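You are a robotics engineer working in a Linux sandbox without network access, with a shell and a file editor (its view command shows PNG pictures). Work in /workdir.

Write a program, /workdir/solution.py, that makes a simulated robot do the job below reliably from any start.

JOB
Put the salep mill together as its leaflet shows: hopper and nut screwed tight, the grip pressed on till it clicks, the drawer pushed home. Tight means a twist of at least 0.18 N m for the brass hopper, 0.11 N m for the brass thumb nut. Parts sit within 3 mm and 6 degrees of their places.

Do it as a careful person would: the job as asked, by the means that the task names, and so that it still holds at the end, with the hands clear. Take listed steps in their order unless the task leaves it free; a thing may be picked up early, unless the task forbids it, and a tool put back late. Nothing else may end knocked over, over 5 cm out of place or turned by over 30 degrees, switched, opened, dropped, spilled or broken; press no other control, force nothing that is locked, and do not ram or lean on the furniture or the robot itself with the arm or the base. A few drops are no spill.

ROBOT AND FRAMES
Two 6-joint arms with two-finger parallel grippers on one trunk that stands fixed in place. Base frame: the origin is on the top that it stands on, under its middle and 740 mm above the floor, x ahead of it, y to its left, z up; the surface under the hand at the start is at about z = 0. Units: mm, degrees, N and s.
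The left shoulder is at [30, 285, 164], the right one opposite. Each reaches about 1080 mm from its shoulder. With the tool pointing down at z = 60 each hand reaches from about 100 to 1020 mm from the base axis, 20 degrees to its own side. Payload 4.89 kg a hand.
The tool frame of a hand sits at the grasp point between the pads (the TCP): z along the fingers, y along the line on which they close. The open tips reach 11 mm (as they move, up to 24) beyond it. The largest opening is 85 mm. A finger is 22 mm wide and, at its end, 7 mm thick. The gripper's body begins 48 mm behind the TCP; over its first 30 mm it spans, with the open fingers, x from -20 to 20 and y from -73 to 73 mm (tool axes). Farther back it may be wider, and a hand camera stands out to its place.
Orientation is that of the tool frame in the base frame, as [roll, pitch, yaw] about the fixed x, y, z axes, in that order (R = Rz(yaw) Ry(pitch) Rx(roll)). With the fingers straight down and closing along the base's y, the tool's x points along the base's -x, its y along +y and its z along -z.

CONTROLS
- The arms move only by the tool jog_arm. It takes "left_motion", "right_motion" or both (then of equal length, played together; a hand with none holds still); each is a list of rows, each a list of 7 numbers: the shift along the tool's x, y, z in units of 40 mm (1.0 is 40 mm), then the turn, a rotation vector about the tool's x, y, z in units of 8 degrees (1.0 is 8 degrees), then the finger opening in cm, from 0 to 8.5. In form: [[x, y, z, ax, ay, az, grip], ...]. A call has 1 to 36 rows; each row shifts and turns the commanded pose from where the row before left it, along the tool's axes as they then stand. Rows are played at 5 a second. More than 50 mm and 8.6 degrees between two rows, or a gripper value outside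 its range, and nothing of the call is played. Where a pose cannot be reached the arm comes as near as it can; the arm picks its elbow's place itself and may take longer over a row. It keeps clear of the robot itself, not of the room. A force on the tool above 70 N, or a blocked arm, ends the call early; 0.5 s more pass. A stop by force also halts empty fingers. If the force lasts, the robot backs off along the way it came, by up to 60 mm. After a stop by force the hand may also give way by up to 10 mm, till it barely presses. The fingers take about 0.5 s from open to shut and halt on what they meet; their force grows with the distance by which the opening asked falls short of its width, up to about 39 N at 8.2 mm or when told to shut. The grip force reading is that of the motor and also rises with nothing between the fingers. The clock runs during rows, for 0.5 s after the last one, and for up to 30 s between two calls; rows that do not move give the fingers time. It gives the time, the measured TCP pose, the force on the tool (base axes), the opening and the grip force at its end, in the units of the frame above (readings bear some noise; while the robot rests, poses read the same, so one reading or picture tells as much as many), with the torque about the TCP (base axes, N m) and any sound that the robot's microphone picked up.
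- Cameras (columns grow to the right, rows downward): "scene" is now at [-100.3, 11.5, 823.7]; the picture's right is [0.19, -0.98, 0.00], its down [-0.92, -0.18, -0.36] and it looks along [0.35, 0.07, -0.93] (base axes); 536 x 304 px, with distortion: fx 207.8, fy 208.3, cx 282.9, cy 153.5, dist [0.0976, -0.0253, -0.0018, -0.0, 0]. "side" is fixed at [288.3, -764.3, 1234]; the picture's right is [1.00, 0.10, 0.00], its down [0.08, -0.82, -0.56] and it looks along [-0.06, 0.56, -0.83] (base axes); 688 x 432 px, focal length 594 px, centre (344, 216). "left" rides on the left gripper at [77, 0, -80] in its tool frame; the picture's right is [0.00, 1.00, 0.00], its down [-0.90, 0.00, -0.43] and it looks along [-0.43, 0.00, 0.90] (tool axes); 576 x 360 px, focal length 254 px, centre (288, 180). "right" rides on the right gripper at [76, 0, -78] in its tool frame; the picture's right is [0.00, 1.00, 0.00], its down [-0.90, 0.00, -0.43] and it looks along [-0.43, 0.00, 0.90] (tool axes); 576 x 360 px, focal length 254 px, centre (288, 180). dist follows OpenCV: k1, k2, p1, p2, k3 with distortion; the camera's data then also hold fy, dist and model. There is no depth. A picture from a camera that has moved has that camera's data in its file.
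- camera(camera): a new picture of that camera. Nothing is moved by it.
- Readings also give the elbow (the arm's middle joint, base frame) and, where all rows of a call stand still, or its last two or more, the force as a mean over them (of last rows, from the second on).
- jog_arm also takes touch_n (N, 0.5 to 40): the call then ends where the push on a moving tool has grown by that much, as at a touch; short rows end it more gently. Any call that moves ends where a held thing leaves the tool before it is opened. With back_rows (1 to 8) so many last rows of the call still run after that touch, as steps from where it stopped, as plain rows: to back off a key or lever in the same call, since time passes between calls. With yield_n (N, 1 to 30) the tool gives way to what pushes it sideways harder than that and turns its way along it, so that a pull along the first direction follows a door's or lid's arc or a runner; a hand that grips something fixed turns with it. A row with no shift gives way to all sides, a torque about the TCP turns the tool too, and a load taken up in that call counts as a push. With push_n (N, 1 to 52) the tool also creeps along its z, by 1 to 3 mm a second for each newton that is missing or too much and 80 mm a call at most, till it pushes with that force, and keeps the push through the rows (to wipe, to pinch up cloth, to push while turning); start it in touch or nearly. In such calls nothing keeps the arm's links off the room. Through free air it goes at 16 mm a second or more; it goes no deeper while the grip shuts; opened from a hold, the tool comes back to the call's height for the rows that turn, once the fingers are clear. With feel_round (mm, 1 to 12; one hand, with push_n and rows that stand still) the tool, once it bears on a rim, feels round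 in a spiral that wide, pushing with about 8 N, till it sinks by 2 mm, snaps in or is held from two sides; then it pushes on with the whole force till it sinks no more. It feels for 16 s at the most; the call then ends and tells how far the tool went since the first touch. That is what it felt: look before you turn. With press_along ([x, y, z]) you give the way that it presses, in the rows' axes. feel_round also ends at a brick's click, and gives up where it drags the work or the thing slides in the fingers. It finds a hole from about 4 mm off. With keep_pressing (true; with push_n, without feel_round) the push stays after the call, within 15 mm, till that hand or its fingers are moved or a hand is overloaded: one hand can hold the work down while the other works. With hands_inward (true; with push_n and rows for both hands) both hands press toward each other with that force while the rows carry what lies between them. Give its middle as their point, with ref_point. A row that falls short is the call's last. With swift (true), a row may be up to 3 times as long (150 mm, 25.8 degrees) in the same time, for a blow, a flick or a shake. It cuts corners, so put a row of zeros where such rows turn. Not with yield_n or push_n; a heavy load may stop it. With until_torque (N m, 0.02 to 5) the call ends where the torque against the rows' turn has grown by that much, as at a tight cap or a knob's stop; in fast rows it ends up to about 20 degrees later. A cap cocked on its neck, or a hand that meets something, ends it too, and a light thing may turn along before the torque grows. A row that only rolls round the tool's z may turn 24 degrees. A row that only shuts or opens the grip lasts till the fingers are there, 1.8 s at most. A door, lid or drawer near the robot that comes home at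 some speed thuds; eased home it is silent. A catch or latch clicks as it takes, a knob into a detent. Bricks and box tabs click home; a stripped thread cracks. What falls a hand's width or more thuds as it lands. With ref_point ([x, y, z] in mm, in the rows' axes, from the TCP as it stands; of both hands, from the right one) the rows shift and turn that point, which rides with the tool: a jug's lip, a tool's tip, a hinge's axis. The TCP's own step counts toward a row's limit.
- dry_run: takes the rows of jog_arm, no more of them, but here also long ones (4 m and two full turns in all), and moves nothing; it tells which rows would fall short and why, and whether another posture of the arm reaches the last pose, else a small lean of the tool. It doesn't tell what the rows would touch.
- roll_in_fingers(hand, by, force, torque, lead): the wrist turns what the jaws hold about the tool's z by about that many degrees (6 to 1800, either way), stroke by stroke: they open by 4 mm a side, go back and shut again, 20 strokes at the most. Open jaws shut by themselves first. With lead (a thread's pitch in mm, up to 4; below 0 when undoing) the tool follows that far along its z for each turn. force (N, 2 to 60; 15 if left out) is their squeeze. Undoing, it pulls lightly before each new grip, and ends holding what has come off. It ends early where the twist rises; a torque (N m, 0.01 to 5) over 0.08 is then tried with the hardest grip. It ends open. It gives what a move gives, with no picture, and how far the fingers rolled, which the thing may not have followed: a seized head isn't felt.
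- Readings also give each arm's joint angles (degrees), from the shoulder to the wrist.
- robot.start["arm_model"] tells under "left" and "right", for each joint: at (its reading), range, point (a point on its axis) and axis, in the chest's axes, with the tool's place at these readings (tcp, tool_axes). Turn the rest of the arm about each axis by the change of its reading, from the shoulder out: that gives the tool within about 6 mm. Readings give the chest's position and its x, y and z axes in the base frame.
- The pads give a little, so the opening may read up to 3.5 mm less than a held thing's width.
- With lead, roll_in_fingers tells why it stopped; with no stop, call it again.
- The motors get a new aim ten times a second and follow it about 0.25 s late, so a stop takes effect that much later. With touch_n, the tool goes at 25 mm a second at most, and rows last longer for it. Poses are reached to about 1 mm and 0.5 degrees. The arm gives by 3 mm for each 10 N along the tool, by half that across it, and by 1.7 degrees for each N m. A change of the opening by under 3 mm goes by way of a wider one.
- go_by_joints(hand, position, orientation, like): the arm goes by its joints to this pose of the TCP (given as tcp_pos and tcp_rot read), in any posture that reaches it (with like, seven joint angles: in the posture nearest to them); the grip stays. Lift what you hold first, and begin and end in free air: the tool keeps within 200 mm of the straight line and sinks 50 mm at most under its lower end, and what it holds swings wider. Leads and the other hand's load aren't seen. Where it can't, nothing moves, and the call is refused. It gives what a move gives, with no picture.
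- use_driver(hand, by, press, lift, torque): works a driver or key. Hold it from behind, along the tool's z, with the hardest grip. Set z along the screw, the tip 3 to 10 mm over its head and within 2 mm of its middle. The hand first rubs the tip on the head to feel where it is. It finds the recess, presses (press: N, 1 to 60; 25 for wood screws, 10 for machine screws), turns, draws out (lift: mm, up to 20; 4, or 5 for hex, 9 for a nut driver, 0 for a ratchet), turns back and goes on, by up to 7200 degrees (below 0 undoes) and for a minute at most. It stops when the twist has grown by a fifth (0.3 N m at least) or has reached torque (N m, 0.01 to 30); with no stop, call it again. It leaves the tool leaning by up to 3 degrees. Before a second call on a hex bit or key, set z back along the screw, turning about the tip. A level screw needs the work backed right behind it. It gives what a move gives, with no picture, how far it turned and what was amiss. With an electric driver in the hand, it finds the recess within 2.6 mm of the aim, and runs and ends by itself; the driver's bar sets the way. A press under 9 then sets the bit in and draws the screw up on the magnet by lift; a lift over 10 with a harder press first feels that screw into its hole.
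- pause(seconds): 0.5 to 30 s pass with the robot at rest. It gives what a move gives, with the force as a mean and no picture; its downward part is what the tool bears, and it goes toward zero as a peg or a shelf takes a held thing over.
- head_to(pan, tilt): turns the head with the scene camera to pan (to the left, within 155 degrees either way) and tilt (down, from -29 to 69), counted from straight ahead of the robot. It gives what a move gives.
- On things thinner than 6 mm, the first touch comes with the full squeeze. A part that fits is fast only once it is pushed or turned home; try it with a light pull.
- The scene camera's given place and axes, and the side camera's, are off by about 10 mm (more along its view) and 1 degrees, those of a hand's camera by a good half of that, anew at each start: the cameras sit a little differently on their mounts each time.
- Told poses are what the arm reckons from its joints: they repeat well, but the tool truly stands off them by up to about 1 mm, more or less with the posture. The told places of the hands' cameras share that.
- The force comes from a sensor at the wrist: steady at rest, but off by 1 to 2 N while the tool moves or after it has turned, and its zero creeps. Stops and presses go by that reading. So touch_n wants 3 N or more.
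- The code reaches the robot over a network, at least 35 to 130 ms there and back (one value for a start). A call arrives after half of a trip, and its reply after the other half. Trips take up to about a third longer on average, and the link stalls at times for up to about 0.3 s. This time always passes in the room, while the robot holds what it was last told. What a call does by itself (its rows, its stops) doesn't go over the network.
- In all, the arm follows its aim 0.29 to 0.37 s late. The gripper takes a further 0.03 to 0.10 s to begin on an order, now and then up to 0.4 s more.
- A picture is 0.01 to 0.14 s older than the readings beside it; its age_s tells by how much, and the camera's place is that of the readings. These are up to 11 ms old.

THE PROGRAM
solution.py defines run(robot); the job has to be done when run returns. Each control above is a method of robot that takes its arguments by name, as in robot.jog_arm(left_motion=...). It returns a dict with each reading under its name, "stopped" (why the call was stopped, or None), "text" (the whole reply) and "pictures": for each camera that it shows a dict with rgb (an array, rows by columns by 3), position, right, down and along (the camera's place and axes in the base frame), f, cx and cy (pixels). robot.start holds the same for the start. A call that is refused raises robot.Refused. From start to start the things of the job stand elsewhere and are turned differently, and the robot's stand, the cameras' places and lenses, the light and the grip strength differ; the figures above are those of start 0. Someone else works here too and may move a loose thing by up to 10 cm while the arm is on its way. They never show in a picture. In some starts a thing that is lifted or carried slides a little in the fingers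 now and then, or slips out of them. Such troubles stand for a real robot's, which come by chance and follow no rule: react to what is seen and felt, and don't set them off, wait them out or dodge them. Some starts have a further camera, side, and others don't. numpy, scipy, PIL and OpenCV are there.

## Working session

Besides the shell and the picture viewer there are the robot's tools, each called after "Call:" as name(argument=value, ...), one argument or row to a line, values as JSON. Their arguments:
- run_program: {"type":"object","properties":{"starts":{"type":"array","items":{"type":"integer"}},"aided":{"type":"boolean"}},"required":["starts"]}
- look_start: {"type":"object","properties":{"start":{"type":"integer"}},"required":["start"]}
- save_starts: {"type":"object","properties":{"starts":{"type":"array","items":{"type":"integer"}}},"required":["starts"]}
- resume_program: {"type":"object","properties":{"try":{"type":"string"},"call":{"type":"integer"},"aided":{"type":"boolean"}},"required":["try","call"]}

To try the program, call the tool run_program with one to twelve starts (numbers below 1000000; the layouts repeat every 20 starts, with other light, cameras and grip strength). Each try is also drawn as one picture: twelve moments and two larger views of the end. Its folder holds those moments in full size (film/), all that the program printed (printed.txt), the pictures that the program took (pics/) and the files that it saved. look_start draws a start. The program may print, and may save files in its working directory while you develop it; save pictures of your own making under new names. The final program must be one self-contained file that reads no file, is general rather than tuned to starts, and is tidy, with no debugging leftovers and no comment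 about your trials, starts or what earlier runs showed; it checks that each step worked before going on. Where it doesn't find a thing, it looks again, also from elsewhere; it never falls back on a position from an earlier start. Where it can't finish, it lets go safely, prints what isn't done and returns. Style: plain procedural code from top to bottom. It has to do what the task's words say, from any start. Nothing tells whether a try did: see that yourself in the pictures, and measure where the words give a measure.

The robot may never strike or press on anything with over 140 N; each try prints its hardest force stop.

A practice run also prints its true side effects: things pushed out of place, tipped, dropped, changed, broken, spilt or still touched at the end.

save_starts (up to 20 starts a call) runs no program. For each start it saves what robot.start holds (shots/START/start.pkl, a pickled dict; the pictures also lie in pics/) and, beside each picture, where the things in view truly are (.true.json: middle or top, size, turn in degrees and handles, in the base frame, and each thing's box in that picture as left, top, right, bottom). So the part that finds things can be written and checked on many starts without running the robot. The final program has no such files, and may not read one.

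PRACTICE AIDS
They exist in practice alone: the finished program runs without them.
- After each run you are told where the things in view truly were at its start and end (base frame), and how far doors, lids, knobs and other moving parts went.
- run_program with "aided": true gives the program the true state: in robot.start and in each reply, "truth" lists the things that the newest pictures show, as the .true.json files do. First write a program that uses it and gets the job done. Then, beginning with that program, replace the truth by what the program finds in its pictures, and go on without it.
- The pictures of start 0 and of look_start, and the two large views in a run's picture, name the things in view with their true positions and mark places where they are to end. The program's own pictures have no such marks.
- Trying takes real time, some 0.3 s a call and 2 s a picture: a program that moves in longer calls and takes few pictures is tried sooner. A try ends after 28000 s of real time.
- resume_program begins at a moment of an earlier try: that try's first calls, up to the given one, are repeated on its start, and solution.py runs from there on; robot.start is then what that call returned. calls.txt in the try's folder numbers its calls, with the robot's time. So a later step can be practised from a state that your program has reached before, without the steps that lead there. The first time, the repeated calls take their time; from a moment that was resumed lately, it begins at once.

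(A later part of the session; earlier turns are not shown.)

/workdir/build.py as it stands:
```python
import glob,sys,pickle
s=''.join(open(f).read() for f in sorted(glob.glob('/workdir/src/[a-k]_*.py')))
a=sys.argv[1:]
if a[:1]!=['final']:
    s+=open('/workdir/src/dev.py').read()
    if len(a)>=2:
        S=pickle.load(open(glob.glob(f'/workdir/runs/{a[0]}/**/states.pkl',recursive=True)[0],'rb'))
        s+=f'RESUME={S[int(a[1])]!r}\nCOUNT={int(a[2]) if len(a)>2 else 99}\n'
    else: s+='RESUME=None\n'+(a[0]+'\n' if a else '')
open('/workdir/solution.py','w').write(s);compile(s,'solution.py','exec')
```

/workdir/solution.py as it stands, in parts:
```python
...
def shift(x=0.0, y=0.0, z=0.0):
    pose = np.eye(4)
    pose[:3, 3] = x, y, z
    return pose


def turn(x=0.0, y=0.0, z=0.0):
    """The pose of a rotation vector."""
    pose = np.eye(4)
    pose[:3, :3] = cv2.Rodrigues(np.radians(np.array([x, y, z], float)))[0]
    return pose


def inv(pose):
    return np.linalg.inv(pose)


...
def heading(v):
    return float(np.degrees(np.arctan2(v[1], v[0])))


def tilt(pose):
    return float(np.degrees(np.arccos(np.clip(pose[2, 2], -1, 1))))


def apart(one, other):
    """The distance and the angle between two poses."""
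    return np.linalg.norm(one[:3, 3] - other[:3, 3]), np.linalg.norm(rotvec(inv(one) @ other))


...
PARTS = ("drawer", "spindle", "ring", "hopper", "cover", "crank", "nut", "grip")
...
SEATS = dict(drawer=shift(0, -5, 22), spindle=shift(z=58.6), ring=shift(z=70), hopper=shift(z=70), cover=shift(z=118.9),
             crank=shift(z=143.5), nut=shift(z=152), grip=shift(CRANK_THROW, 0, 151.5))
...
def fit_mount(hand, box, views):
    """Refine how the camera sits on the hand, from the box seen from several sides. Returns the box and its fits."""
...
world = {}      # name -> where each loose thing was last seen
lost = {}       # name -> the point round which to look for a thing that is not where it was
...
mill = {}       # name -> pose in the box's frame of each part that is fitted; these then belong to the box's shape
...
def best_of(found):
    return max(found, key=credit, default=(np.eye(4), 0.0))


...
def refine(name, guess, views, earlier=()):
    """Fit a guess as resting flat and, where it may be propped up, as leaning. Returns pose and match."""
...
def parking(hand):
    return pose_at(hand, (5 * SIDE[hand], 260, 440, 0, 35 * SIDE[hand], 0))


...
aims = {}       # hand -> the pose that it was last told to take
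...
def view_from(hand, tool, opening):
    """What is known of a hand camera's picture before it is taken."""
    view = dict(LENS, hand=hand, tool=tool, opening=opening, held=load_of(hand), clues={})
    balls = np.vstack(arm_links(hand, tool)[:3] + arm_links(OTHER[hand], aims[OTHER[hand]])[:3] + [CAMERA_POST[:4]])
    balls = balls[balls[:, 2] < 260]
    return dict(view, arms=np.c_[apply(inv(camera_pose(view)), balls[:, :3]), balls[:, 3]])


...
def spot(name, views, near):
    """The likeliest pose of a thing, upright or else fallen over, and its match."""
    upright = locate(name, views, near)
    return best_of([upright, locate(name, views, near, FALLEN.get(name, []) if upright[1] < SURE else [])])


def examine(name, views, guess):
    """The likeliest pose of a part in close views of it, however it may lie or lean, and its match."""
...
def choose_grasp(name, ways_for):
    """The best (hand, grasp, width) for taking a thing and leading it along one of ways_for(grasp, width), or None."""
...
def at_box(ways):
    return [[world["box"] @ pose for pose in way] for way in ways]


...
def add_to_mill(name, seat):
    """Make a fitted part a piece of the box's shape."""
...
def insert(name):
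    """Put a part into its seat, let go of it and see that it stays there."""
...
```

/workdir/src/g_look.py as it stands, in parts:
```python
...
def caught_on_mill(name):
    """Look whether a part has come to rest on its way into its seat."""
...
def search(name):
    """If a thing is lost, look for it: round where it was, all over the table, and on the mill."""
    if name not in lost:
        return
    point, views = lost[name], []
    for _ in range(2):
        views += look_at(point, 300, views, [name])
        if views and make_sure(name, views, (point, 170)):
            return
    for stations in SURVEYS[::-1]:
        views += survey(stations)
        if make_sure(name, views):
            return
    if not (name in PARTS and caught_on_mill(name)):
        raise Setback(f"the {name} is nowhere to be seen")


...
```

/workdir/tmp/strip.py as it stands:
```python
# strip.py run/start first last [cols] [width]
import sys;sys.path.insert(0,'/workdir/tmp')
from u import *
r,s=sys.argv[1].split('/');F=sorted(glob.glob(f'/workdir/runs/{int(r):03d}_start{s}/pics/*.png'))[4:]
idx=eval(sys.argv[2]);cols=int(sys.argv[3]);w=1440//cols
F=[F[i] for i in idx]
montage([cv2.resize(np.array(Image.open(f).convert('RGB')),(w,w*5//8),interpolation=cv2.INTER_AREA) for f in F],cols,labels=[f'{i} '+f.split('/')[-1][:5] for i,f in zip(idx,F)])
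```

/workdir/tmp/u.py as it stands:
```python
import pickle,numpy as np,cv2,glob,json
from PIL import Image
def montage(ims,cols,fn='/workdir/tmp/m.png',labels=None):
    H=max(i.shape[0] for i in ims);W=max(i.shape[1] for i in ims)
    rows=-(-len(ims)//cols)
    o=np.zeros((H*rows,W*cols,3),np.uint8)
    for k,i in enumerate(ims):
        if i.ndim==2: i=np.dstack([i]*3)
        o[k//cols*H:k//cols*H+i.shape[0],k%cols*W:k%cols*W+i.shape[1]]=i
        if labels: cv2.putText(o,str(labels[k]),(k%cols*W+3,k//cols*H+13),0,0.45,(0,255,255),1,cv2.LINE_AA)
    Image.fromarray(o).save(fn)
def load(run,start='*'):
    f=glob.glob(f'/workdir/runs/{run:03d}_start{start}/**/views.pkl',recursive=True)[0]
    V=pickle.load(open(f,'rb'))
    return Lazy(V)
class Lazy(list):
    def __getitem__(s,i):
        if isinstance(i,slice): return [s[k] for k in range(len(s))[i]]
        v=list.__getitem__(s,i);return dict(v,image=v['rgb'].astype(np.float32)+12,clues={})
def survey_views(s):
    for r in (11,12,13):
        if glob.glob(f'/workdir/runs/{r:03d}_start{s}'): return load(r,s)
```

View /workdir/tmp/m.png

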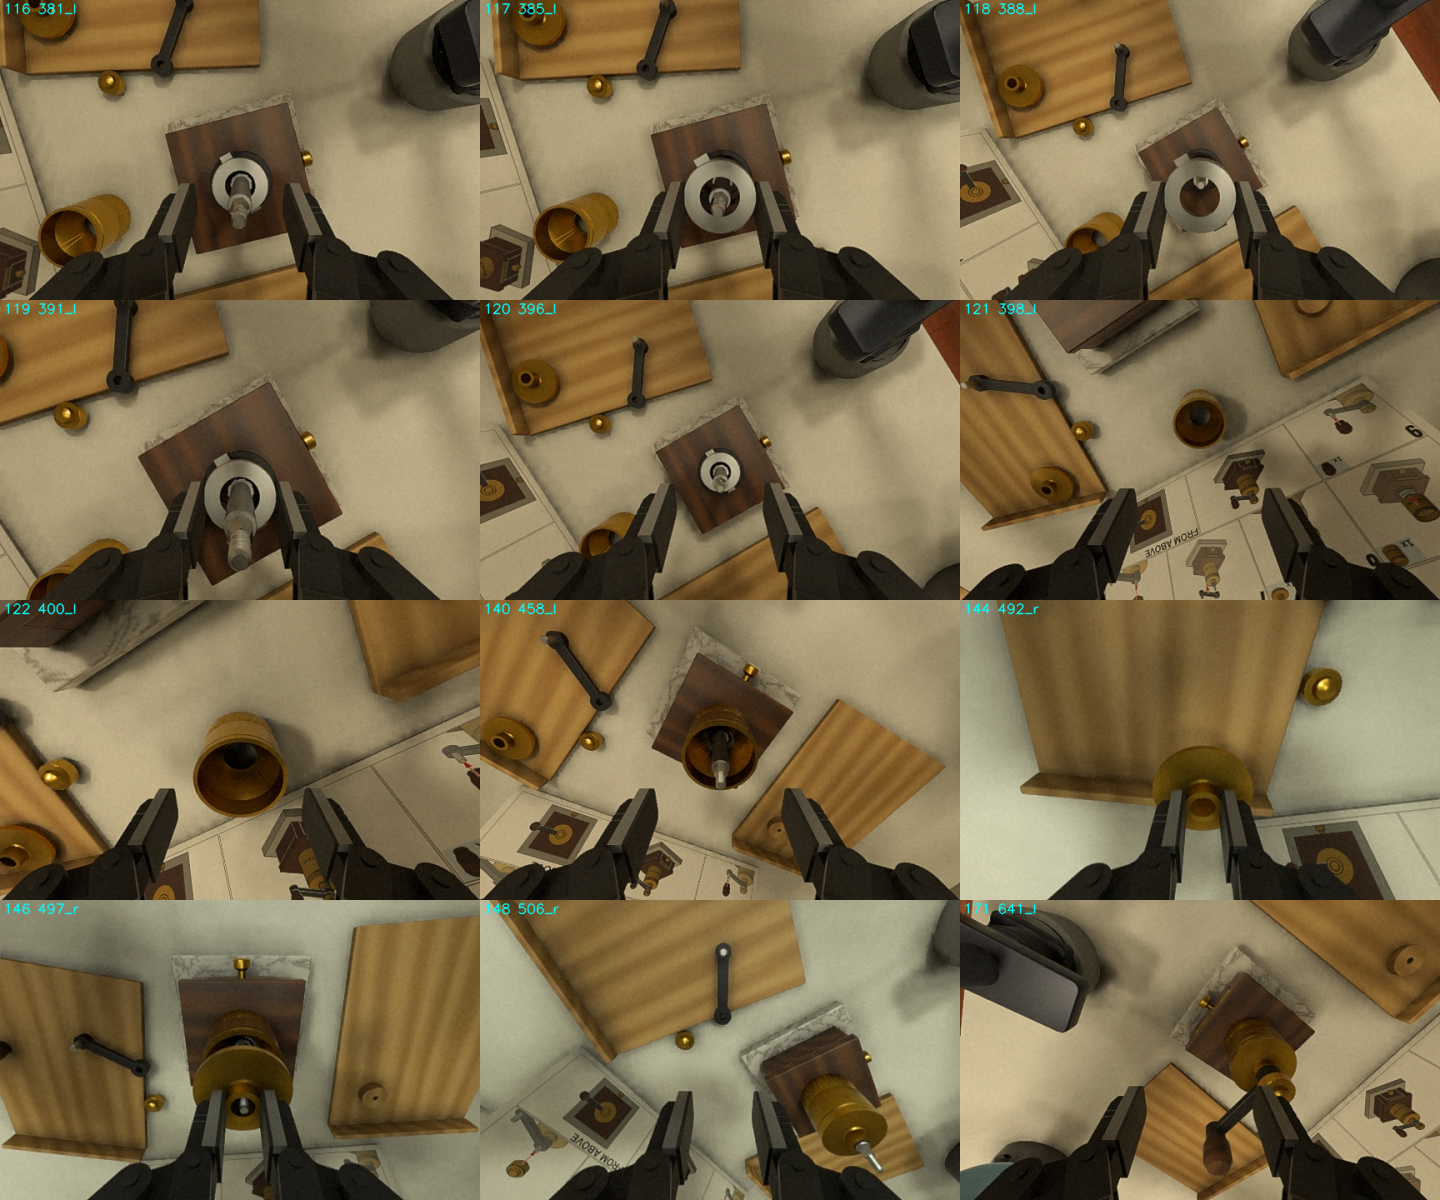

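```bash
cd /workdir; export OMP_NUM_THREADS=1 OPENBLAS_NUM_THREADS=1; cp -r src /tmp/src_bak8; cp solution.py /tmp/solution_027.py
cat > tmp/r546.py <<'E'
import sys,glob,json,importlib.util,numpy as np,time
from PIL import Image
sp=importlib.util.spec_from_file_location('s','/workdir/solution.py');S=importlib.util.module_from_spec(sp);sp.loader.exec_module(S)
F=sorted(glob.glob('/workdir/runs/027_start546/pics/*.png'))[4:]
def V(i,op=60):
    f=F[i];j=json.load(open(f[:-3]+'json'));hand=f.split('_')[-1][:-4]
    C=np.eye(4);C[:3,0]=j['right'];C[:3,1]=j['down'];C[:3,2]=j['along'];C[:3,3]=j['position']
    u,_,vt=np.linalg.svd(C[:3,:3]);C[:3,:3]=u@vt
    for h in S.HANDS:S.aims[h]=S.parking(h)
    return dict(S.view_from(hand,C@S.inv(S.NOMINAL_MOUNT),op),f=j['f'],image=np.array(Image.open(f).convert('RGB')).astype(np.float32)+12)
box=S.shift(245,46)@S.turn(z=-93)
for hand,ids in (('left',(8,9,10,4,5,6)),('right',(11,12,13,0,1,2))):
    b,s=S.fit_mount(hand,box,[V(i,30) for i in ids]);b,s=S.fit_mount(hand,b,[V(i,30) for i in ids])
S.world['box']=b
S.add_to_mill('drawer',S.SEATS['drawer']);S.add_to_mill('spindle',S.SEATS['spindle'])
S.world['hopper']=S.shift(412,51);S.world['right board']=S.shift(289,-193)@S.turn(z=-16);S.world['nut']=S.shift(351,-93);S.world['cover']=S.shift(388,-184,10)
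def say(t,p,s):print(t,np.round(p[:3,3],1),'tilt',round(S.tilt(p)),'yaw',round(S.heading(p[:,0])),'score',round(s,2),flush=True)
if __name__=='__main__':
    say('box',b,s[0])
    places=[S.world['box']@S.SEATS['ring']@S.shift(z=h) for h in (0,6,12)]
    for ids in ((38,43),(39,44),(40,43),(42,43),(49,50),(113,114),(29,30),(30,31)):
        say(('on mill',ids),*S.best_of([S.refine('ring',p,[V(i) for i in ids]) for p in places]))
    for ids in ((83,84),(85,86),(89,90),(91,92),(93,94),(103,104)):
        vs=[V(i) for i in ids]
        p,s=S.spot('ring',vs,(np.array([20.,0,0]),120));say(('post',ids),p,s)
        if s>0:say('   examined',*S.examine('ring',vs,p))
E
time python tmp/r546.py; python tmp/strip.py 27/546 "list(range(40,56))+list(range(83,96))+[103]" 6
```

```text
box [244.   45.5   0. ] tilt 0 yaw -93 score 0.65
('on mill', (38, 43)) [242.7  46.1  74.7] tilt 2 yaw -77 score 0.52
('on mill', (39, 44)) [242.5  46.6  76.7] tilt 1 yaw -78 score 0.61
('on mill', (40, 43)) [241.8  44.9  76.3] tilt 3 yaw -77 score 0.63
('on mill', (42, 43)) [241.8  44.7  76.5] tilt 3 yaw -78 score 0.62
('on mill', (49, 50)) [242.   44.1  76.4] tilt 2 yaw -78 score 0.59
('on mill', (113, 114)) [241.1  44.4  78.8] tilt 1 yaw -78 score 0.61
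('on mill', (29, 30)) [245.5  44.8  70. ] tilt 0 yaw 38 score 0.26
('on mill', (30, 31)) [245.2  43.4  69.3] tilt 4 yaw 64 score 0.28
('post', (83, 84)) [ -0.6 -78.4  -0. ] tilt 0 yaw -172 score 0.32
   examined [ -8.1 -91.5  27.8] tilt 130 yaw -15 score 0.55
('post', (85, 86)) [79.7  5.7 18.4] tilt 91 yaw -167 score 0.28
   examined [54.8  7.6 34.4] tilt 113 yaw 175 score 0.37
('post', (89, 90)) [58.9 29.2 19.4] tilt 92 yaw -39 score 0.31
   examined [48.3 12.1 12.6] tilt 18 yaw -67 score 0.33
('post', (91, 92)) [44.7 11.  -1.1] tilt 4 yaw 111 score 0.32
   examined [45.4 11.4  4. ] tilt 5 yaw 115 score 0.35
('post', (93, 94)) [61.5 23.4 19.6] tilt 90 yaw -44 score 0.31
   examined [60.8 26.5 19.9] tilt 66 yaw -22 score 0.35
('post', (103, 104)) [63.   1.6 15.6] tilt 85 yaw -131 score 0.34
   examined [62.7  1.3 19.1] tilt 81 yaw 42 score 0.37
real	1m6.699s
user	1m6.029s
sys	0m0.477s
```

View /workdir/tmp/m.png

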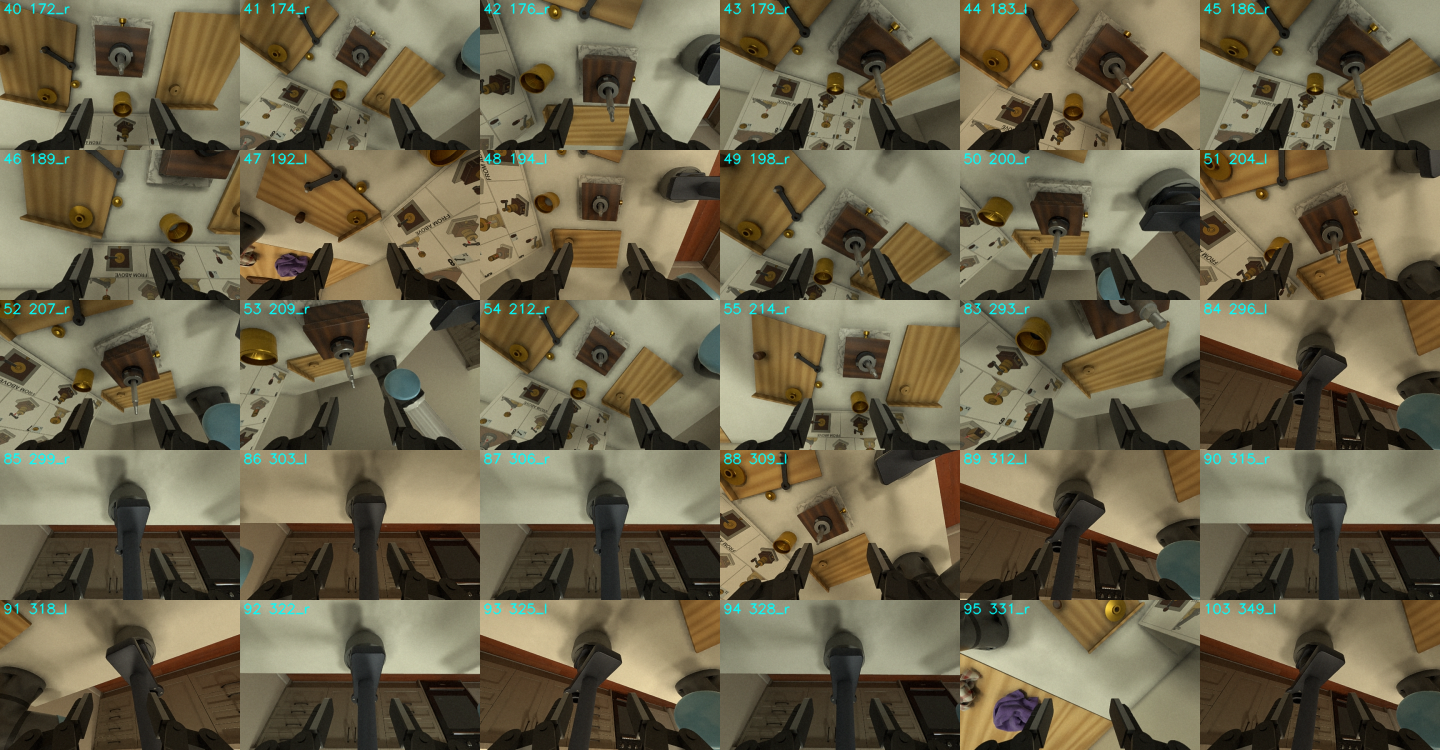

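```bash
cd /workdir; export OMP_NUM_THREADS=1 OPENBLAS_NUM_THREADS=1; python - <<'E'
f='src/g_look.py';s=open(f).read()
old='''    """If a thing is lost, look for it: round where it was, all over the table, and on the mill."""
    if name not in lost:
        return
    point, views = lost[name], []
'''
new='''    """If a thing is lost, look for it: at its seat if it was left there, round where it was, all over, and on the mill."""
    if name not in lost:
        return
    point, views = lost[name], []
    if name in PARTS and apart(shift(*point), world["box"] @ SEATS[name])[0] < 10 and caught_on_mill(name):
        return
'''
assert s.count(old)==1;open(f,'w').write(s.replace(old,new))
E
python build.py final; diff /tmp/solution_027.py solution.py; grep -n "lost\[.*\] =\|lost.update\|search(\|search_all(" solution.py
python - <<'E'
import sys;sys.path.insert(0,'/workdir/tmp')
from r546 import *
it=iter((39,44));S.look_at=lambda *a,**k:[V(next(it))]
S.lost['ring']=(S.world['box']@S.SEATS['ring']@S.shift(z=2.5))[:3,3]
S.search('ring');say('found',S.world['ring'],0);print(S.lost)
print(S.choose_grasp('ring',lambda _,w:S.at_box([[S.shift(z=2.5)@S.SEATS['ring']@S.turn(z=y)] for y in (0,180)]))[::2])
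E
```

```text
1090c1090
<     """If a thing is lost, look for it: round where it was, all over the table, and on the mill."""
---
>     """If a thing is lost, look for it: at its seat if it was left there, round where it was, all over, and on the mill."""
1093a1094,1095
>     if name in PARTS and apart(shift(*point), world["box"] @ SEATS[name])[0] < 10 and caught_on_mill(name):
>         return
912:        lost[name] = apply(tool_pose(hand) @ in_hand, (0, 0, 0)) * (1, 1, 0)
1089:def search(name):
1108:def search_all(name):
1112:            search(other)
1113:    search(name)
1131:        lost[name] = apply(pose, middle)
1138:        lost[name] = apply(before, middle)
1204:    lost.update({name: np.array([300.0, 0, 0]) for name in PARTS})
1397:    lost[name] = apply(world[name], THINGS[name]["middle"])
1467:    lost[name] = apply(world[name], THINGS[name]["middle"])
1472:    search_all(name)
1494:    lost[name] = top
1508:        search_all(name)
1606:    search_all("box")
1747:    lost[name] = world[name][:3, 3]
1865:        search("box")
1887:            lost.update({name: apply(world[name], THINGS[name]["middle"]) for name in doubted if name in world})
found [242.5  46.6  76.7] tilt 1 yaw -78 score 0
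{}
('left', 39.2)
```

```bash
cd /workdir; md5sum solution.py; diff /tmp/solution_027.py solution.py | wc -l; grep -n -i "truth\|pickle\|open(" solution.py; ls runs | tail -3
```

```text
6c2de03f2f2eb489944c0abd09e8a0ae  solution.py
7
027_start525
027_start546
027_start567
```

Call:
run_program(
  starts=[546,570,593,606,621,638],
)

```text
start 546: the program ran to its end; ended at 1076 s after 379 calls; force stops 0; side effects: none; picture: runs/028_start546/film.png
truly, at the start (base frame, mm): mill box middle [245.0, 46.0, 40.0], turned -93.0 degrees; powder drawer middle [221.0, 226.0, 27.0], turned -40.0 degrees; burr spindle middle [323.0, 262.0, 63.0], turned 86.0 degrees; ring burr middle [174.0, 368.0, 17.0], turned 109.0 degrees; hopper cover middle [388.0, -184.0, 21.0], turned 1.0 degrees; mill crank middle [267.0, -119.0, 23.0], turned -128.0 degrees; brass hopper middle [412.0, 51.0, 28.0], turned 150.0 degrees; brass thumb nut middle [351.0, -93.0, 10.0], turned 153.0 degrees; wooden grip middle [243.0, -254.0, 26.0], turned -169.0 degrees; mill leaflet middle [572.0, 34.0, 133.0], turned -91.0 degrees; crank board middle [289.0, -193.0, 16.0], turned -106.0 degrees
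truly, at the end (base frame, mm): mill box middle [247.0, 46.0, 40.0], turned -96.0 degrees; powder drawer middle [233.0, 48.0, 39.0], turned -96.0 degrees; burr spindle middle [247.0, 46.0, 112.0], turned 76.0 degrees; hopper cover middle [248.0, 45.0, 130.0], turned -90.0 degrees; mill crank middle [243.0, 9.0, 155.0], turned -97.0 degrees; brass hopper middle [247.0, 46.0, 98.0], turned 87.0 degrees; brass thumb nut middle [247.0, 44.0, 163.0], turned 111.0 degrees; wooden grip middle [238.0, -27.0, 168.0], turned -117.0 degrees
Setback: the drawer missed its opening.
Setback: the cover slipped out of the fingers.
The mill is put together.

start 570: the program ran to its end; ended at 1168 s after 399 calls; force stops 0; side effects: none; picture: runs/028_start570/film.png
truly, at the start (base frame, mm): mill box middle [338.0, 55.0, 40.0], turned -90.0 degrees; powder drawer middle [233.0, 359.0, 27.0], turned 165.0 degrees; burr spindle middle [357.0, 420.0, 53.0], turned -114.0 degrees; ring burr middle [466.0, 80.0, 10.0], turned 179.0 degrees; hopper cover middle [394.0, -100.0, 21.0], turned 8.0 degrees; mill crank middle [211.0, 52.0, 13.0], turned 42.0 degrees; brass hopper middle [310.0, 248.0, 38.0], turned 34.0 degrees; brass thumb nut middle [421.0, -281.0, 20.0], turned 161.0 degrees; wooden grip middle [328.0, -282.0, 26.0], turned -160.0 degrees; mill leaflet middle [630.0, 16.0, 133.0], turned -90.0 degrees; burr board middle [349.0, 293.0, 16.0], turned -73.0 degrees; crank board middle [343.0, -186.0, 16.0], turned -94.0 degrees
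truly, at the end (base frame, mm): mill box middle [337.0, 56.0, 40.0], turned -89.0 degrees; powder drawer middle [322.0, 56.0, 39.0], turned -89.0 degrees; burr spindle middle [337.0, 55.0, 112.0], turned 84.0 degrees; ring burr middle [337.0, 56.0, 80.0], turned -89.0 degrees; hopper cover middle [337.0, 56.0, 130.0], turned -3.0 degrees; mill crank middle [337.0, 19.0, 155.0], turned -90.0 degrees; brass hopper middle [337.0, 56.0, 98.0], turned -11.0 degrees; brass thumb nut middle [337.0, 55.0, 163.0], turned -16.0 degrees; wooden grip middle [338.0, -17.0, 168.0], turned -117.0 degrees; burr board middle [349.0, 293.0, 16.0], turned -73.0 degrees
The mill is put together.

start 593: the program ran to its end; ended at 1069 s after 350 calls; force stops 0; side effects: none; picture: runs/028_start593/film.png
truly, at the start (base frame, mm): mill box middle [164.0, -10.0, 40.0], turned 84.0 degrees; powder drawer middle [107.0, 168.0, 22.0], turned -108.0 degrees; burr spindle middle [338.0, 213.0, 63.0], turned 158.0 degrees; ring burr middle [372.0, 280.0, 20.0], turned -143.0 degrees; hopper cover middle [360.0, -292.0, 21.0], turned 6.0 degrees; mill crank middle [232.0, -129.0, 23.0], turned 172.0 degrees; brass hopper middle [370.0, 59.0, 28.0], turned -11.0 degrees; brass thumb nut middle [220.0, -289.0, 20.0], turned -82.0 degrees; wooden grip middle [43.0, -213.0, 12.0], turned 90.0 degrees; mill leaflet middle [520.0, -7.0, 133.0], turned -90.0 degrees; burr board middle [278.0, 208.0, 16.0], turned -90.0 degrees; crank board middle [263.0, -218.0, 16.0], turned -84.0 degrees
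truly, at the end (base frame, mm): mill box middle [163.0, -10.0, 40.0], turned 84.0 degrees; powder drawer middle [177.0, -11.0, 39.0], turned 84.0 degrees; burr spindle middle [163.0, -10.0, 112.0], turned -44.0 degrees; ring burr middle [163.0, -10.0, 80.0], turned -97.0 degrees; hopper cover middle [163.0, -10.0, 130.0], turned 59.0 degrees; mill crank middle [167.0, 27.0, 155.0], turned 84.0 degrees; brass hopper middle [163.0, -10.0, 98.0], turned -59.0 degrees; brass thumb nut middle [163.0, -9.0, 163.0], turned 9.0 degrees; wooden grip middle [170.0, 63.0, 168.0], turned -164.0 degrees
Setback: the nut or a thing near it has moved.
Setback: the grip or a thing near it has moved.
The mill is put together.

start 606: the program ran to its end; ended at 932 s after 316 calls; force stops 0; side effects: none; picture: runs/028_start606/film.png
truly, at the start (base frame, mm): mill box middle [245.0, 46.0, 40.0], turned -93.0 degrees; powder drawer middle [221.0, 226.0, 27.0], turned -40.0 degrees; burr spindle middle [323.0, 262.0, 63.0], turned 86.0 degrees; ring burr middle [174.0, 368.0, 17.0], turned 109.0 degrees; hopper cover middle [388.0, -184.0, 21.0], turned 1.0 degrees; mill crank middle [267.0, -119.0, 23.0], turned -128.0 degrees; brass hopper middle [412.0, 51.0, 28.0], turned 150.0 degrees; brass thumb nut middle [351.0, -93.0, 10.0], turned 153.0 degrees; wooden grip middle [243.0, -254.0, 26.0], turned -169.0 degrees; mill leaflet middle [572.0, 34.0, 133.0], turned -91.0 degrees; crank board middle [289.0, -193.0, 16.0], turned -106.0 degrees; burr board middle [298.0, 265.0, 16.0], turned -92.0 degrees
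truly, at the end (base frame, mm): mill box middle [242.0, 51.0, 40.0], turned -101.0 degrees; powder drawer middle [227.0, 53.0, 39.0], turned -100.0 degrees; burr spindle middle [242.0, 50.0, 112.0], turned 10.0 degrees; ring burr middle [242.0, 51.0, 80.0], turned 78.0 degrees; hopper cover middle [242.0, 50.0, 130.0], turned 12.0 degrees; mill crank middle [235.0, 14.0, 155.0], turned -101.0 degrees; brass hopper middle [242.0, 51.0, 98.0], turned 80.0 degrees; brass thumb nut middle [242.0, 49.0, 163.0], turned 48.0 degrees; wooden grip middle [228.0, -21.0, 168.0], turned -73.0 degrees
Setback: the right hand can't reach its place.
Setback: the right hand can't reach its place.
Setback: the right hand can't reach its place.
The mill is put together.

start 621: the program ran to its end; ended at 1312 s after 474 calls; force stops 0; side effects: none; picture: runs/028_start621/film.png
truly, at the start (base frame, mm): mill box middle [412.0, 94.0, 40.0], turned 88.0 degrees; powder drawer middle [457.0, 487.0, 22.0], turned 179.0 degrees; burr spindle middle [219.0, 186.0, 53.0], turned 146.0 degrees; ring burr middle [475.0, 349.0, 20.0], turned 127.0 degrees; hopper cover middle [443.0, -107.0, 21.0], turned 14.0 degrees; mill crank middle [445.0, -275.0, 13.0], turned -176.0 degrees; brass hopper middle [270.0, 305.0, 38.0], turned 133.0 degrees; brass thumb nut middle [387.0, -188.0, 20.0], turned 23.0 degrees; wooden grip middle [367.0, -252.0, 16.0], turned -117.0 degrees; burr board middle [372.0, 343.0, 16.0], turned -88.0 degrees; mill leaflet middle [623.0, 87.0, 133.0], turned -90.0 degrees; crank board middle [378.0, -122.0, 16.0], turned -90.0 degrees
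truly, at the end (base frame, mm): mill box middle [360.0, 96.0, 40.0], turned 65.0 degrees; powder drawer middle [373.0, 90.0, 39.0], turned 65.0 degrees; burr spindle middle [360.0, 95.0, 112.0], turned -63.0 degrees; ring burr middle [360.0, 96.0, 80.0], turned 65.0 degrees; hopper cover middle [360.0, 96.0, 130.0], turned -30.0 degrees; mill crank middle [375.0, 128.0, 155.0], turned 65.0 degrees; brass hopper middle [360.0, 96.0, 98.0], turned -60.0 degrees; brass thumb nut middle [360.0, 95.0, 163.0], turned -179.0 degrees; wooden grip middle [390.0, 161.0, 169.0], turned -97.0 degrees; burr board middle [372.0, 343.0, 16.0], turned -88.0 degrees; purple t-shirt middle [317.0, -645.0, 29.0], its own corners (two of the hem, then the upper outer ends) [[338.0, -596.0, 2.0], [332.0, -662.0, 1.0], [336.0, -728.0, 1.0], [280.0, -579.0, 1.0]], the middle of its top edge [306.0, -697.0, 24.0], 20% lying open
Setback: the hopper slipped out of the fingers.
Setback: the cover slipped out of the fingers.
Setback: the left hand met something on its way.
Setback: the cover slipped out of the fingers.
Setback: the right hand met something on its way.
Setback: the fingers missed the cover.
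Setback: the cover is not where it was.
Setback: the fingers missed the cover.
Setback: the cover has moved.
The mill is put together.

start 638: the program ran to its end; ended at 925 s after 331 calls; force stops 0; side effects: none; picture: runs/028_start638/film.png
truly, at the start (base frame, mm): mill box middle [338.0, 86.0, 40.0], turned -89.0 degrees; powder drawer middle [253.0, 341.0, 27.0], turned 142.0 degrees; burr spindle middle [195.0, 50.0, 53.0], turned -133.0 degrees; ring burr middle [382.0, 335.0, 20.0], turned -175.0 degrees; hopper cover middle [469.0, 88.0, 11.0], turned 93.0 degrees; mill crank middle [252.0, -112.0, 23.0], turned 114.0 degrees; brass hopper middle [358.0, 211.0, 38.0], turned 163.0 degrees; brass thumb nut middle [424.0, -260.0, 10.0], turned 103.0 degrees; wooden grip middle [484.0, -263.0, 16.0], turned 128.0 degrees; mill leaflet middle [620.0, 93.0, 133.0], turned -90.0 degrees; burr board middle [362.0, 306.0, 16.0], turned -96.0 degrees; crank board middle [349.0, -111.0, 16.0], turned -89.0 degrees
truly, at the end (base frame, mm): mill box middle [338.0, 100.0, 40.0], turned -104.0 degrees; powder drawer middle [324.0, 103.0, 39.0], turned -104.0 degrees; burr spindle middle [338.0, 100.0, 112.0], turned -53.0 degrees; ring burr middle [338.0, 100.0, 80.0], turned -104.0 degrees; hopper cover middle [338.0, 99.0, 130.0], turned 57.0 degrees; mill crank middle [330.0, 65.0, 155.0], turned -104.0 degrees; brass hopper middle [338.0, 100.0, 98.0], turned 109.0 degrees; brass thumb nut middle [338.0, 99.0, 163.0], turned 150.0 degrees; wooden grip middle [321.0, 29.0, 168.0], turned 175.0 degrees; burr board middle [362.0, 306.0, 16.0], turned -96.0 degrees; purple t-shirt middle [317.0, -645.0, 29.0], its own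 corners (two of the hem, then the upper outer ends) [[338.0, -596.0, 2.0], [332.0, -662.0, 1.0], [336.0, -728.0, 1.0], [280.0, -579.0, 1.0]], the middle of its top edge [306.0, -697.0, 24.0], 20% lying open
Setback: the cover has moved.
The mill is put together.
```

```bash
cd /workdir; export OMP_NUM_THREADS=1 OPENBLAS_NUM_THREADS=1; ls runs/028_start546/pics/*.png | wc -l; ls runs/028_start621/pics/*.png | wc -l; python tmp/strip.py 28/546 "range(32,52)" 5; cp tmp/m.png tmp/m1.png; python tmp/strip.py 28/621 "range(62,104)" 6; cp tmp/m.png tmp/m2.png
```

```text
102
136
```

View /workdir/tmp/m1.png

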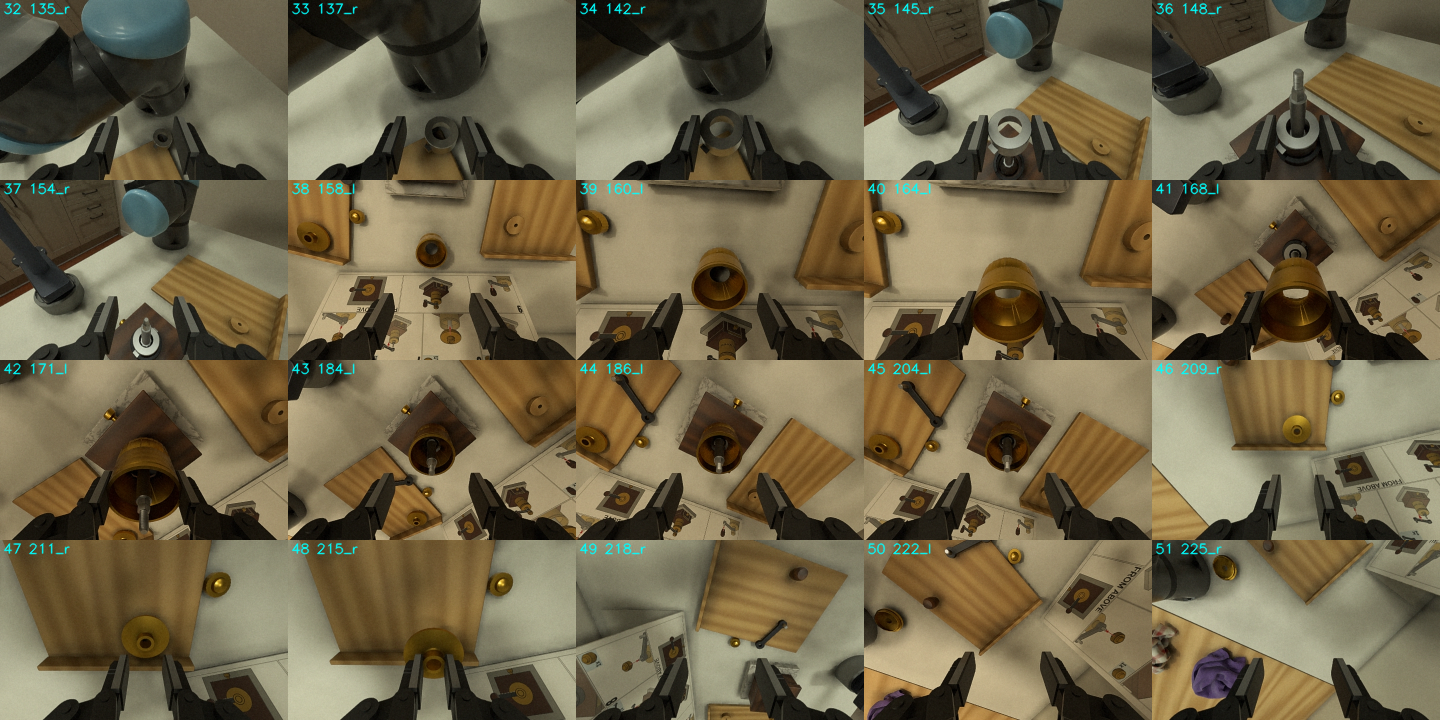

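View /workdir/tmp/m2.png

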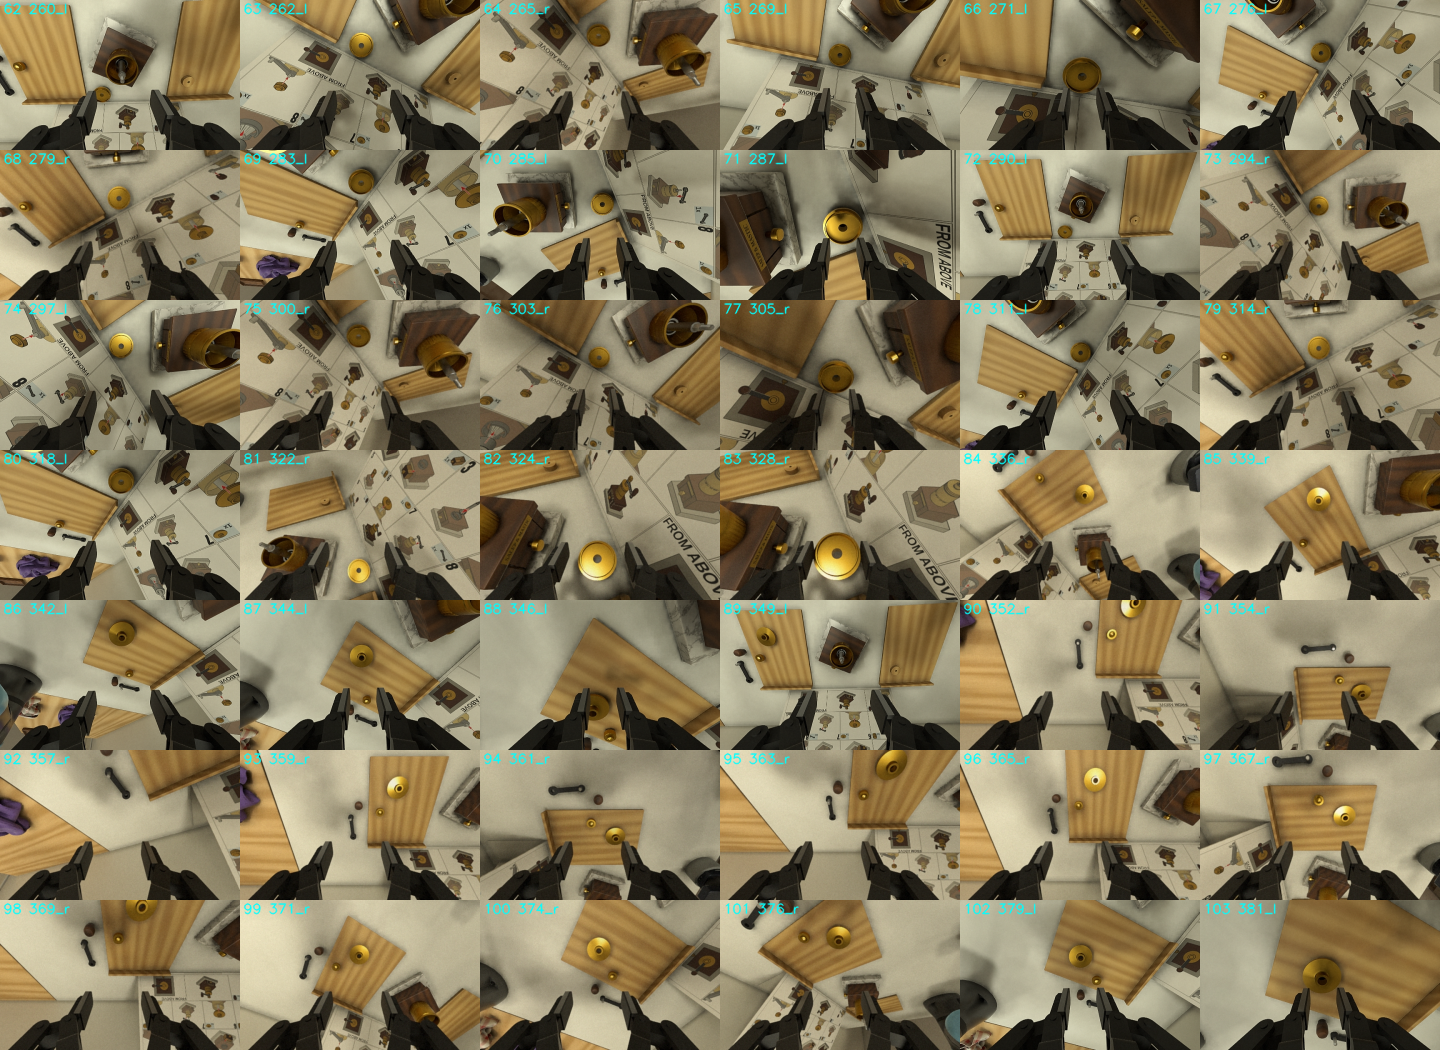

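Call:
run_program(
  starts=[640,663,688,711,735,759],
)

```text
start 640: the program ran to its end; ended at 988 s after 364 calls; force stops 0; side effects: none; picture: runs/029_start640/film.png
truly, at the start (base frame, mm): mill box middle [289.0, -66.0, 40.0], turned -98.0 degrees; powder drawer middle [182.0, 231.0, 26.0], turned 117.0 degrees; burr spindle middle [172.0, 145.0, 53.0], turned -95.0 degrees; ring burr middle [346.0, 95.0, 20.0], turned -86.0 degrees; hopper cover middle [132.0, -241.0, 11.0], turned 105.0 degrees; mill crank middle [148.0, -26.0, 13.0], turned 29.0 degrees; brass hopper middle [296.0, 282.0, 33.0], turned 73.0 degrees; brass thumb nut middle [437.0, -54.0, 10.0], turned -148.0 degrees; wooden grip middle [394.0, -310.0, 26.0], turned -18.0 degrees; mill leaflet middle [575.0, -49.0, 133.0], turned -90.0 degrees; burr board middle [328.0, 158.0, 16.0], turned -90.0 degrees
truly, at the end (base frame, mm): mill box middle [288.0, -67.0, 40.0], turned -109.0 degrees; powder drawer middle [275.0, -63.0, 39.0], turned -109.0 degrees; burr spindle middle [288.0, -66.0, 112.0], turned 63.0 degrees; ring burr middle [288.0, -67.0, 80.0], turned -108.0 degrees; hopper cover middle [288.0, -66.0, 130.0], turned -2.0 degrees; mill crank middle [277.0, -100.0, 155.0], turned -109.0 degrees; brass hopper middle [288.0, -67.0, 98.0], turned -92.0 degrees; brass thumb nut middle [288.0, -67.0, 163.0], turned 11.0 degrees; wooden grip middle [265.0, -135.0, 169.0], turned 9.0 degrees; crank board middle [296.0, -316.0, 16.0], turned -96.0 degrees
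Setback: the ring has moved.
The mill is put together.

start 663: the program ran to its end; ended at 937 s after 346 calls; force stops 0; side effects: none; picture: runs/029_start663/film.png
truly, at the start (base frame, mm): mill box middle [260.0, 28.0, 40.0], turned -176.0 degrees; powder drawer middle [167.0, 264.0, 27.0], turned 48.0 degrees; burr spindle middle [197.0, 367.0, 63.0], turned -36.0 degrees; ring burr middle [415.0, 94.0, 10.0], turned 34.0 degrees; hopper cover middle [394.0, -94.0, 21.0], turned -105.0 degrees; mill crank middle [235.0, -84.0, 23.0], turned 174.0 degrees; brass hopper middle [346.0, 428.0, 28.0], turned -109.0 degrees; brass thumb nut middle [315.0, -296.0, 10.0], turned -148.0 degrees; wooden grip middle [412.0, -8.0, 16.0], turned 119.0 degrees; mill leaflet middle [578.0, 50.0, 133.0], turned -92.0 degrees; burr board middle [299.0, 301.0, 16.0], turned -100.0 degrees; crank board middle [328.0, -172.0, 16.0], turned -90.0 degrees
truly, at the end (base frame, mm): mill box middle [258.0, 28.0, 40.0], turned -175.0 degrees; powder drawer middle [256.0, 42.0, 39.0], turned -175.0 degrees; burr spindle middle [258.0, 28.0, 112.0], turned -5.0 degrees; ring burr middle [259.0, 29.0, 80.0], turned 5.0 degrees; hopper cover middle [258.0, 28.0, 130.0], turned -52.0 degrees; mill crank middle [222.0, 25.0, 155.0], turned -175.0 degrees; brass hopper middle [258.0, 28.0, 98.0], turned -172.0 degrees; brass thumb nut middle [258.0, 28.0, 163.0], turned -155.0 degrees; wooden grip middle [186.0, 22.0, 168.0], turned 95.0 degrees; burr board middle [299.0, 301.0, 16.0], turned -100.0 degrees
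The mill is put together.

start 688: the program ran to its end; ended at 2283 s after 582 calls; force stops 0; side effects: none; picture: runs/029_start688/film.png
truly, at the start (base frame, mm): mill box middle [317.0, 52.0, 40.0], turned -76.0 degrees; powder drawer middle [202.0, 231.0, 22.0], turned -67.0 degrees; burr spindle middle [427.0, 312.0, 63.0], turned 68.0 degrees; ring burr middle [352.0, 295.0, 20.0], turned 175.0 degrees; hopper cover middle [531.0, -282.0, 11.0], turned -55.0 degrees; mill crank middle [273.0, -191.0, 23.0], turned 18.0 degrees; brass hopper middle [370.0, 220.0, 38.0], turned -105.0 degrees; brass thumb nut middle [474.0, 3.0, 10.0], turned -154.0 degrees; wooden grip middle [411.0, -288.0, 26.0], turned 168.0 degrees; burr board middle [378.0, 258.0, 16.0], turned -90.0 degrees; mill leaflet middle [625.0, 26.0, 133.0], turned -89.0 degrees; crank board middle [364.0, -218.0, 16.0], turned -93.0 degrees
truly, at the end (base frame, mm): mill box middle [317.0, 52.0, 40.0], turned -76.0 degrees; powder drawer middle [303.0, 49.0, 39.0], turned -76.0 degrees; burr spindle middle [425.0, -109.0, 10.0], turned 22.0 degrees; ring burr middle [352.0, 295.0, 20.0], turned 175.0 degrees; hopper cover middle [531.0, -282.0, 11.0], turned -55.0 degrees; mill crank middle [273.0, -191.0, 23.0], turned 18.0 degrees; brass hopper middle [370.0, 220.0, 38.0], turned -105.0 degrees; brass thumb nut middle [474.0, 3.0, 10.0], turned -154.0 degrees; wooden grip middle [410.0, -288.0, 26.0], turned 168.0 degrees; burr board middle [378.0, 258.0, 16.0], turned -90.0 degrees
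Setback: the drawer or a thing near it has moved.
Setback: the drawer or a thing near it has moved.
Setback: the spindle sits askew in the fingers.
Setback: the spindle slipped out of the fingers.
Setback: the spindle sits askew in the fingers.
Setback: the spindle slipped out of the fingers.
Setback: the spindle is nowhere to be seen.
Setback: the spindle is nowhere to be seen.
Setback: the spindle is nowhere to be seen.
Setback: the spindle is nowhere to be seen.
Setback: the spindle is nowhere to be seen.
Setback: the spindle is nowhere to be seen.
Not done: stand the spindle in the box; seat the ring burr; set the hopper on; screw the hopper tight; put the cover on; put the crank on; set the nut on; screw the nut tight; press the grip on; see that the drawer is still home.

start 711: the program ran to its end; ended at 1160 s after 408 calls; force stops 0; side effects: none; picture: runs/029_start711/film.png
truly, at the start (base frame, mm): mill box middle [288.0, 43.0, 40.0], turned -90.0 degrees; powder drawer middle [198.0, 408.0, 27.0], turned 153.0 degrees; burr spindle middle [400.0, 224.0, 63.0], turned -37.0 degrees; ring burr middle [404.0, 51.0, 10.0], turned 54.0 degrees; hopper cover middle [263.0, -154.0, 21.0], turned 8.0 degrees; mill crank middle [154.0, -14.0, 13.0], turned -154.0 degrees; brass hopper middle [120.0, 223.0, 28.0], turned 114.0 degrees; brass thumb nut middle [189.0, -252.0, 20.0], turned -101.0 degrees; wooden grip middle [175.0, -171.0, 26.0], turned 99.0 degrees; mill leaflet middle [580.0, 23.0, 133.0], turned -92.0 degrees; burr board middle [306.0, 287.0, 16.0], turned -100.0 degrees; crank board middle [297.0, -218.0, 16.0], turned -85.0 degrees
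truly, at the end (base frame, mm): mill box middle [287.0, 45.0, 40.0], turned -93.0 degrees; powder drawer middle [272.0, 46.0, 39.0], turned -93.0 degrees; burr spindle middle [287.0, 44.0, 112.0], turned 19.0 degrees; ring burr middle [287.0, 44.0, 80.0], turned 84.0 degrees; hopper cover middle [287.0, 44.0, 130.0], turned -10.0 degrees; mill crank middle [285.0, 8.0, 155.0], turned -92.0 degrees; brass hopper middle [287.0, 45.0, 98.0], turned 165.0 degrees; brass thumb nut middle [287.0, 43.0, 163.0], turned -153.0 degrees; wooden grip middle [284.0, -29.0, 168.0], turned 111.0 degrees; burr board middle [306.0, 287.0, 16.0], turned -100.0 degrees
Setback: the ring slipped out of the fingers.
Setback: the ring slipped out of the fingers.
Setback: the ring slipped out of the fingers.
Setback: the crank slipped out of the fingers.
The mill is put together.

start 735: the program ran to its end; ended at 1007 s after 370 calls; force stops 0; side effects: none; picture: runs/029_start735/film.png
truly, at the start (base frame, mm): mill box middle [223.0, 1.0, 40.0], turned -81.0 degrees; powder drawer middle [371.0, 339.0, 22.0], turned 177.0 degrees; burr spindle middle [280.0, 336.0, 53.0], turned 27.0 degrees; ring burr middle [337.0, 182.0, 20.0], turned 85.0 degrees; hopper cover middle [229.0, -162.0, 21.0], turned 179.0 degrees; mill crank middle [132.0, -180.0, 13.0], turned 27.0 degrees; brass hopper middle [168.0, 139.0, 33.0], turned -140.0 degrees; brass thumb nut middle [269.0, -309.0, 20.0], turned -117.0 degrees; wooden grip middle [366.0, 57.0, 16.0], turned -99.0 degrees; mill leaflet middle [570.0, -7.0, 133.0], turned -90.0 degrees; burr board middle [325.0, 206.0, 16.0], turned -89.0 degrees; crank board middle [313.0, -249.0, 16.0], turned -90.0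 degrees
truly, at the end (base frame, mm): mill box middle [152.0, -63.0, 40.0], turned -65.0 degrees; powder drawer middle [139.0, -69.0, 39.0], turned -65.0 degrees; burr spindle middle [152.0, -63.0, 112.0], turned 168.0 degrees; ring burr middle [151.0, -63.0, 80.0], turned 115.0 degrees; hopper cover middle [152.0, -63.0, 130.0], turned -166.0 degrees; mill crank middle [168.0, -95.0, 155.0], turned -64.0 degrees; brass hopper middle [152.0, -63.0, 98.0], turned 141.0 degrees; brass thumb nut middle [152.0, -63.0, 163.0], turned 75.0 degrees; wooden grip middle [184.0, -128.0, 168.0], turned -90.0 degrees
Setback: the box has moved.
Setback: the drawer can't be brought to its place as it is held.
Setback: the drawer can't be brought to its place as it is held.
Setback: the box or a thing near it has moved.
The mill is put together.

start 759: the program ran to its end; ended at 903 s after 317 calls; force stops 0; side effects: none; picture: runs/029_start759/film.png
truly, at the start (base frame, mm): mill box middle [284.0, -18.0, 40.0], turned -16.0 degrees; powder drawer middle [247.0, 163.0, 27.0], turned -180.0 degrees; burr spindle middle [424.0, 10.0, 53.0], turned -1.0 degrees; ring burr middle [469.0, 321.0, 16.0], turned -23.0 degrees; hopper cover middle [199.0, -231.0, 11.0], turned -3.0 degrees; mill crank middle [484.0, -366.0, 13.0], turned -63.0 degrees; brass hopper middle [325.0, 352.0, 28.0], turned 132.0 degrees; brass thumb nut middle [468.0, -86.0, 10.0], turned 20.0 degrees; wooden grip middle [424.0, -277.0, 26.0], turned 101.0 degrees; mill leaflet middle [620.0, -7.0, 133.0], turned -90.0 degrees; crank board middle [378.0, -222.0, 16.0], turned -90.0 degrees; burr board middle [378.0, 208.0, 16.0], turned -90.0 degrees
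truly, at the end (base frame, mm): mill box middle [281.0, -13.0, 40.0], turned -15.0 degrees; powder drawer middle [277.0, -27.0, 39.0], turned -15.0 degrees; burr spindle middle [281.0, -13.0, 112.0], turned 36.0 degrees; ring burr middle [282.0, -14.0, 80.0], turned -17.0 degrees; hopper cover middle [282.0, -14.0, 130.0], turned 9.0 degrees; mill crank middle [316.0, -23.0, 155.0], turned -15.0 degrees; brass hopper middle [281.0, -13.0, 98.0], turned 73.0 degrees; brass thumb nut middle [281.0, -14.0, 163.0], turned -32.0 degrees; wooden grip middle [351.0, -32.0, 169.0], turned 125.0 degrees
The mill is put together.
```

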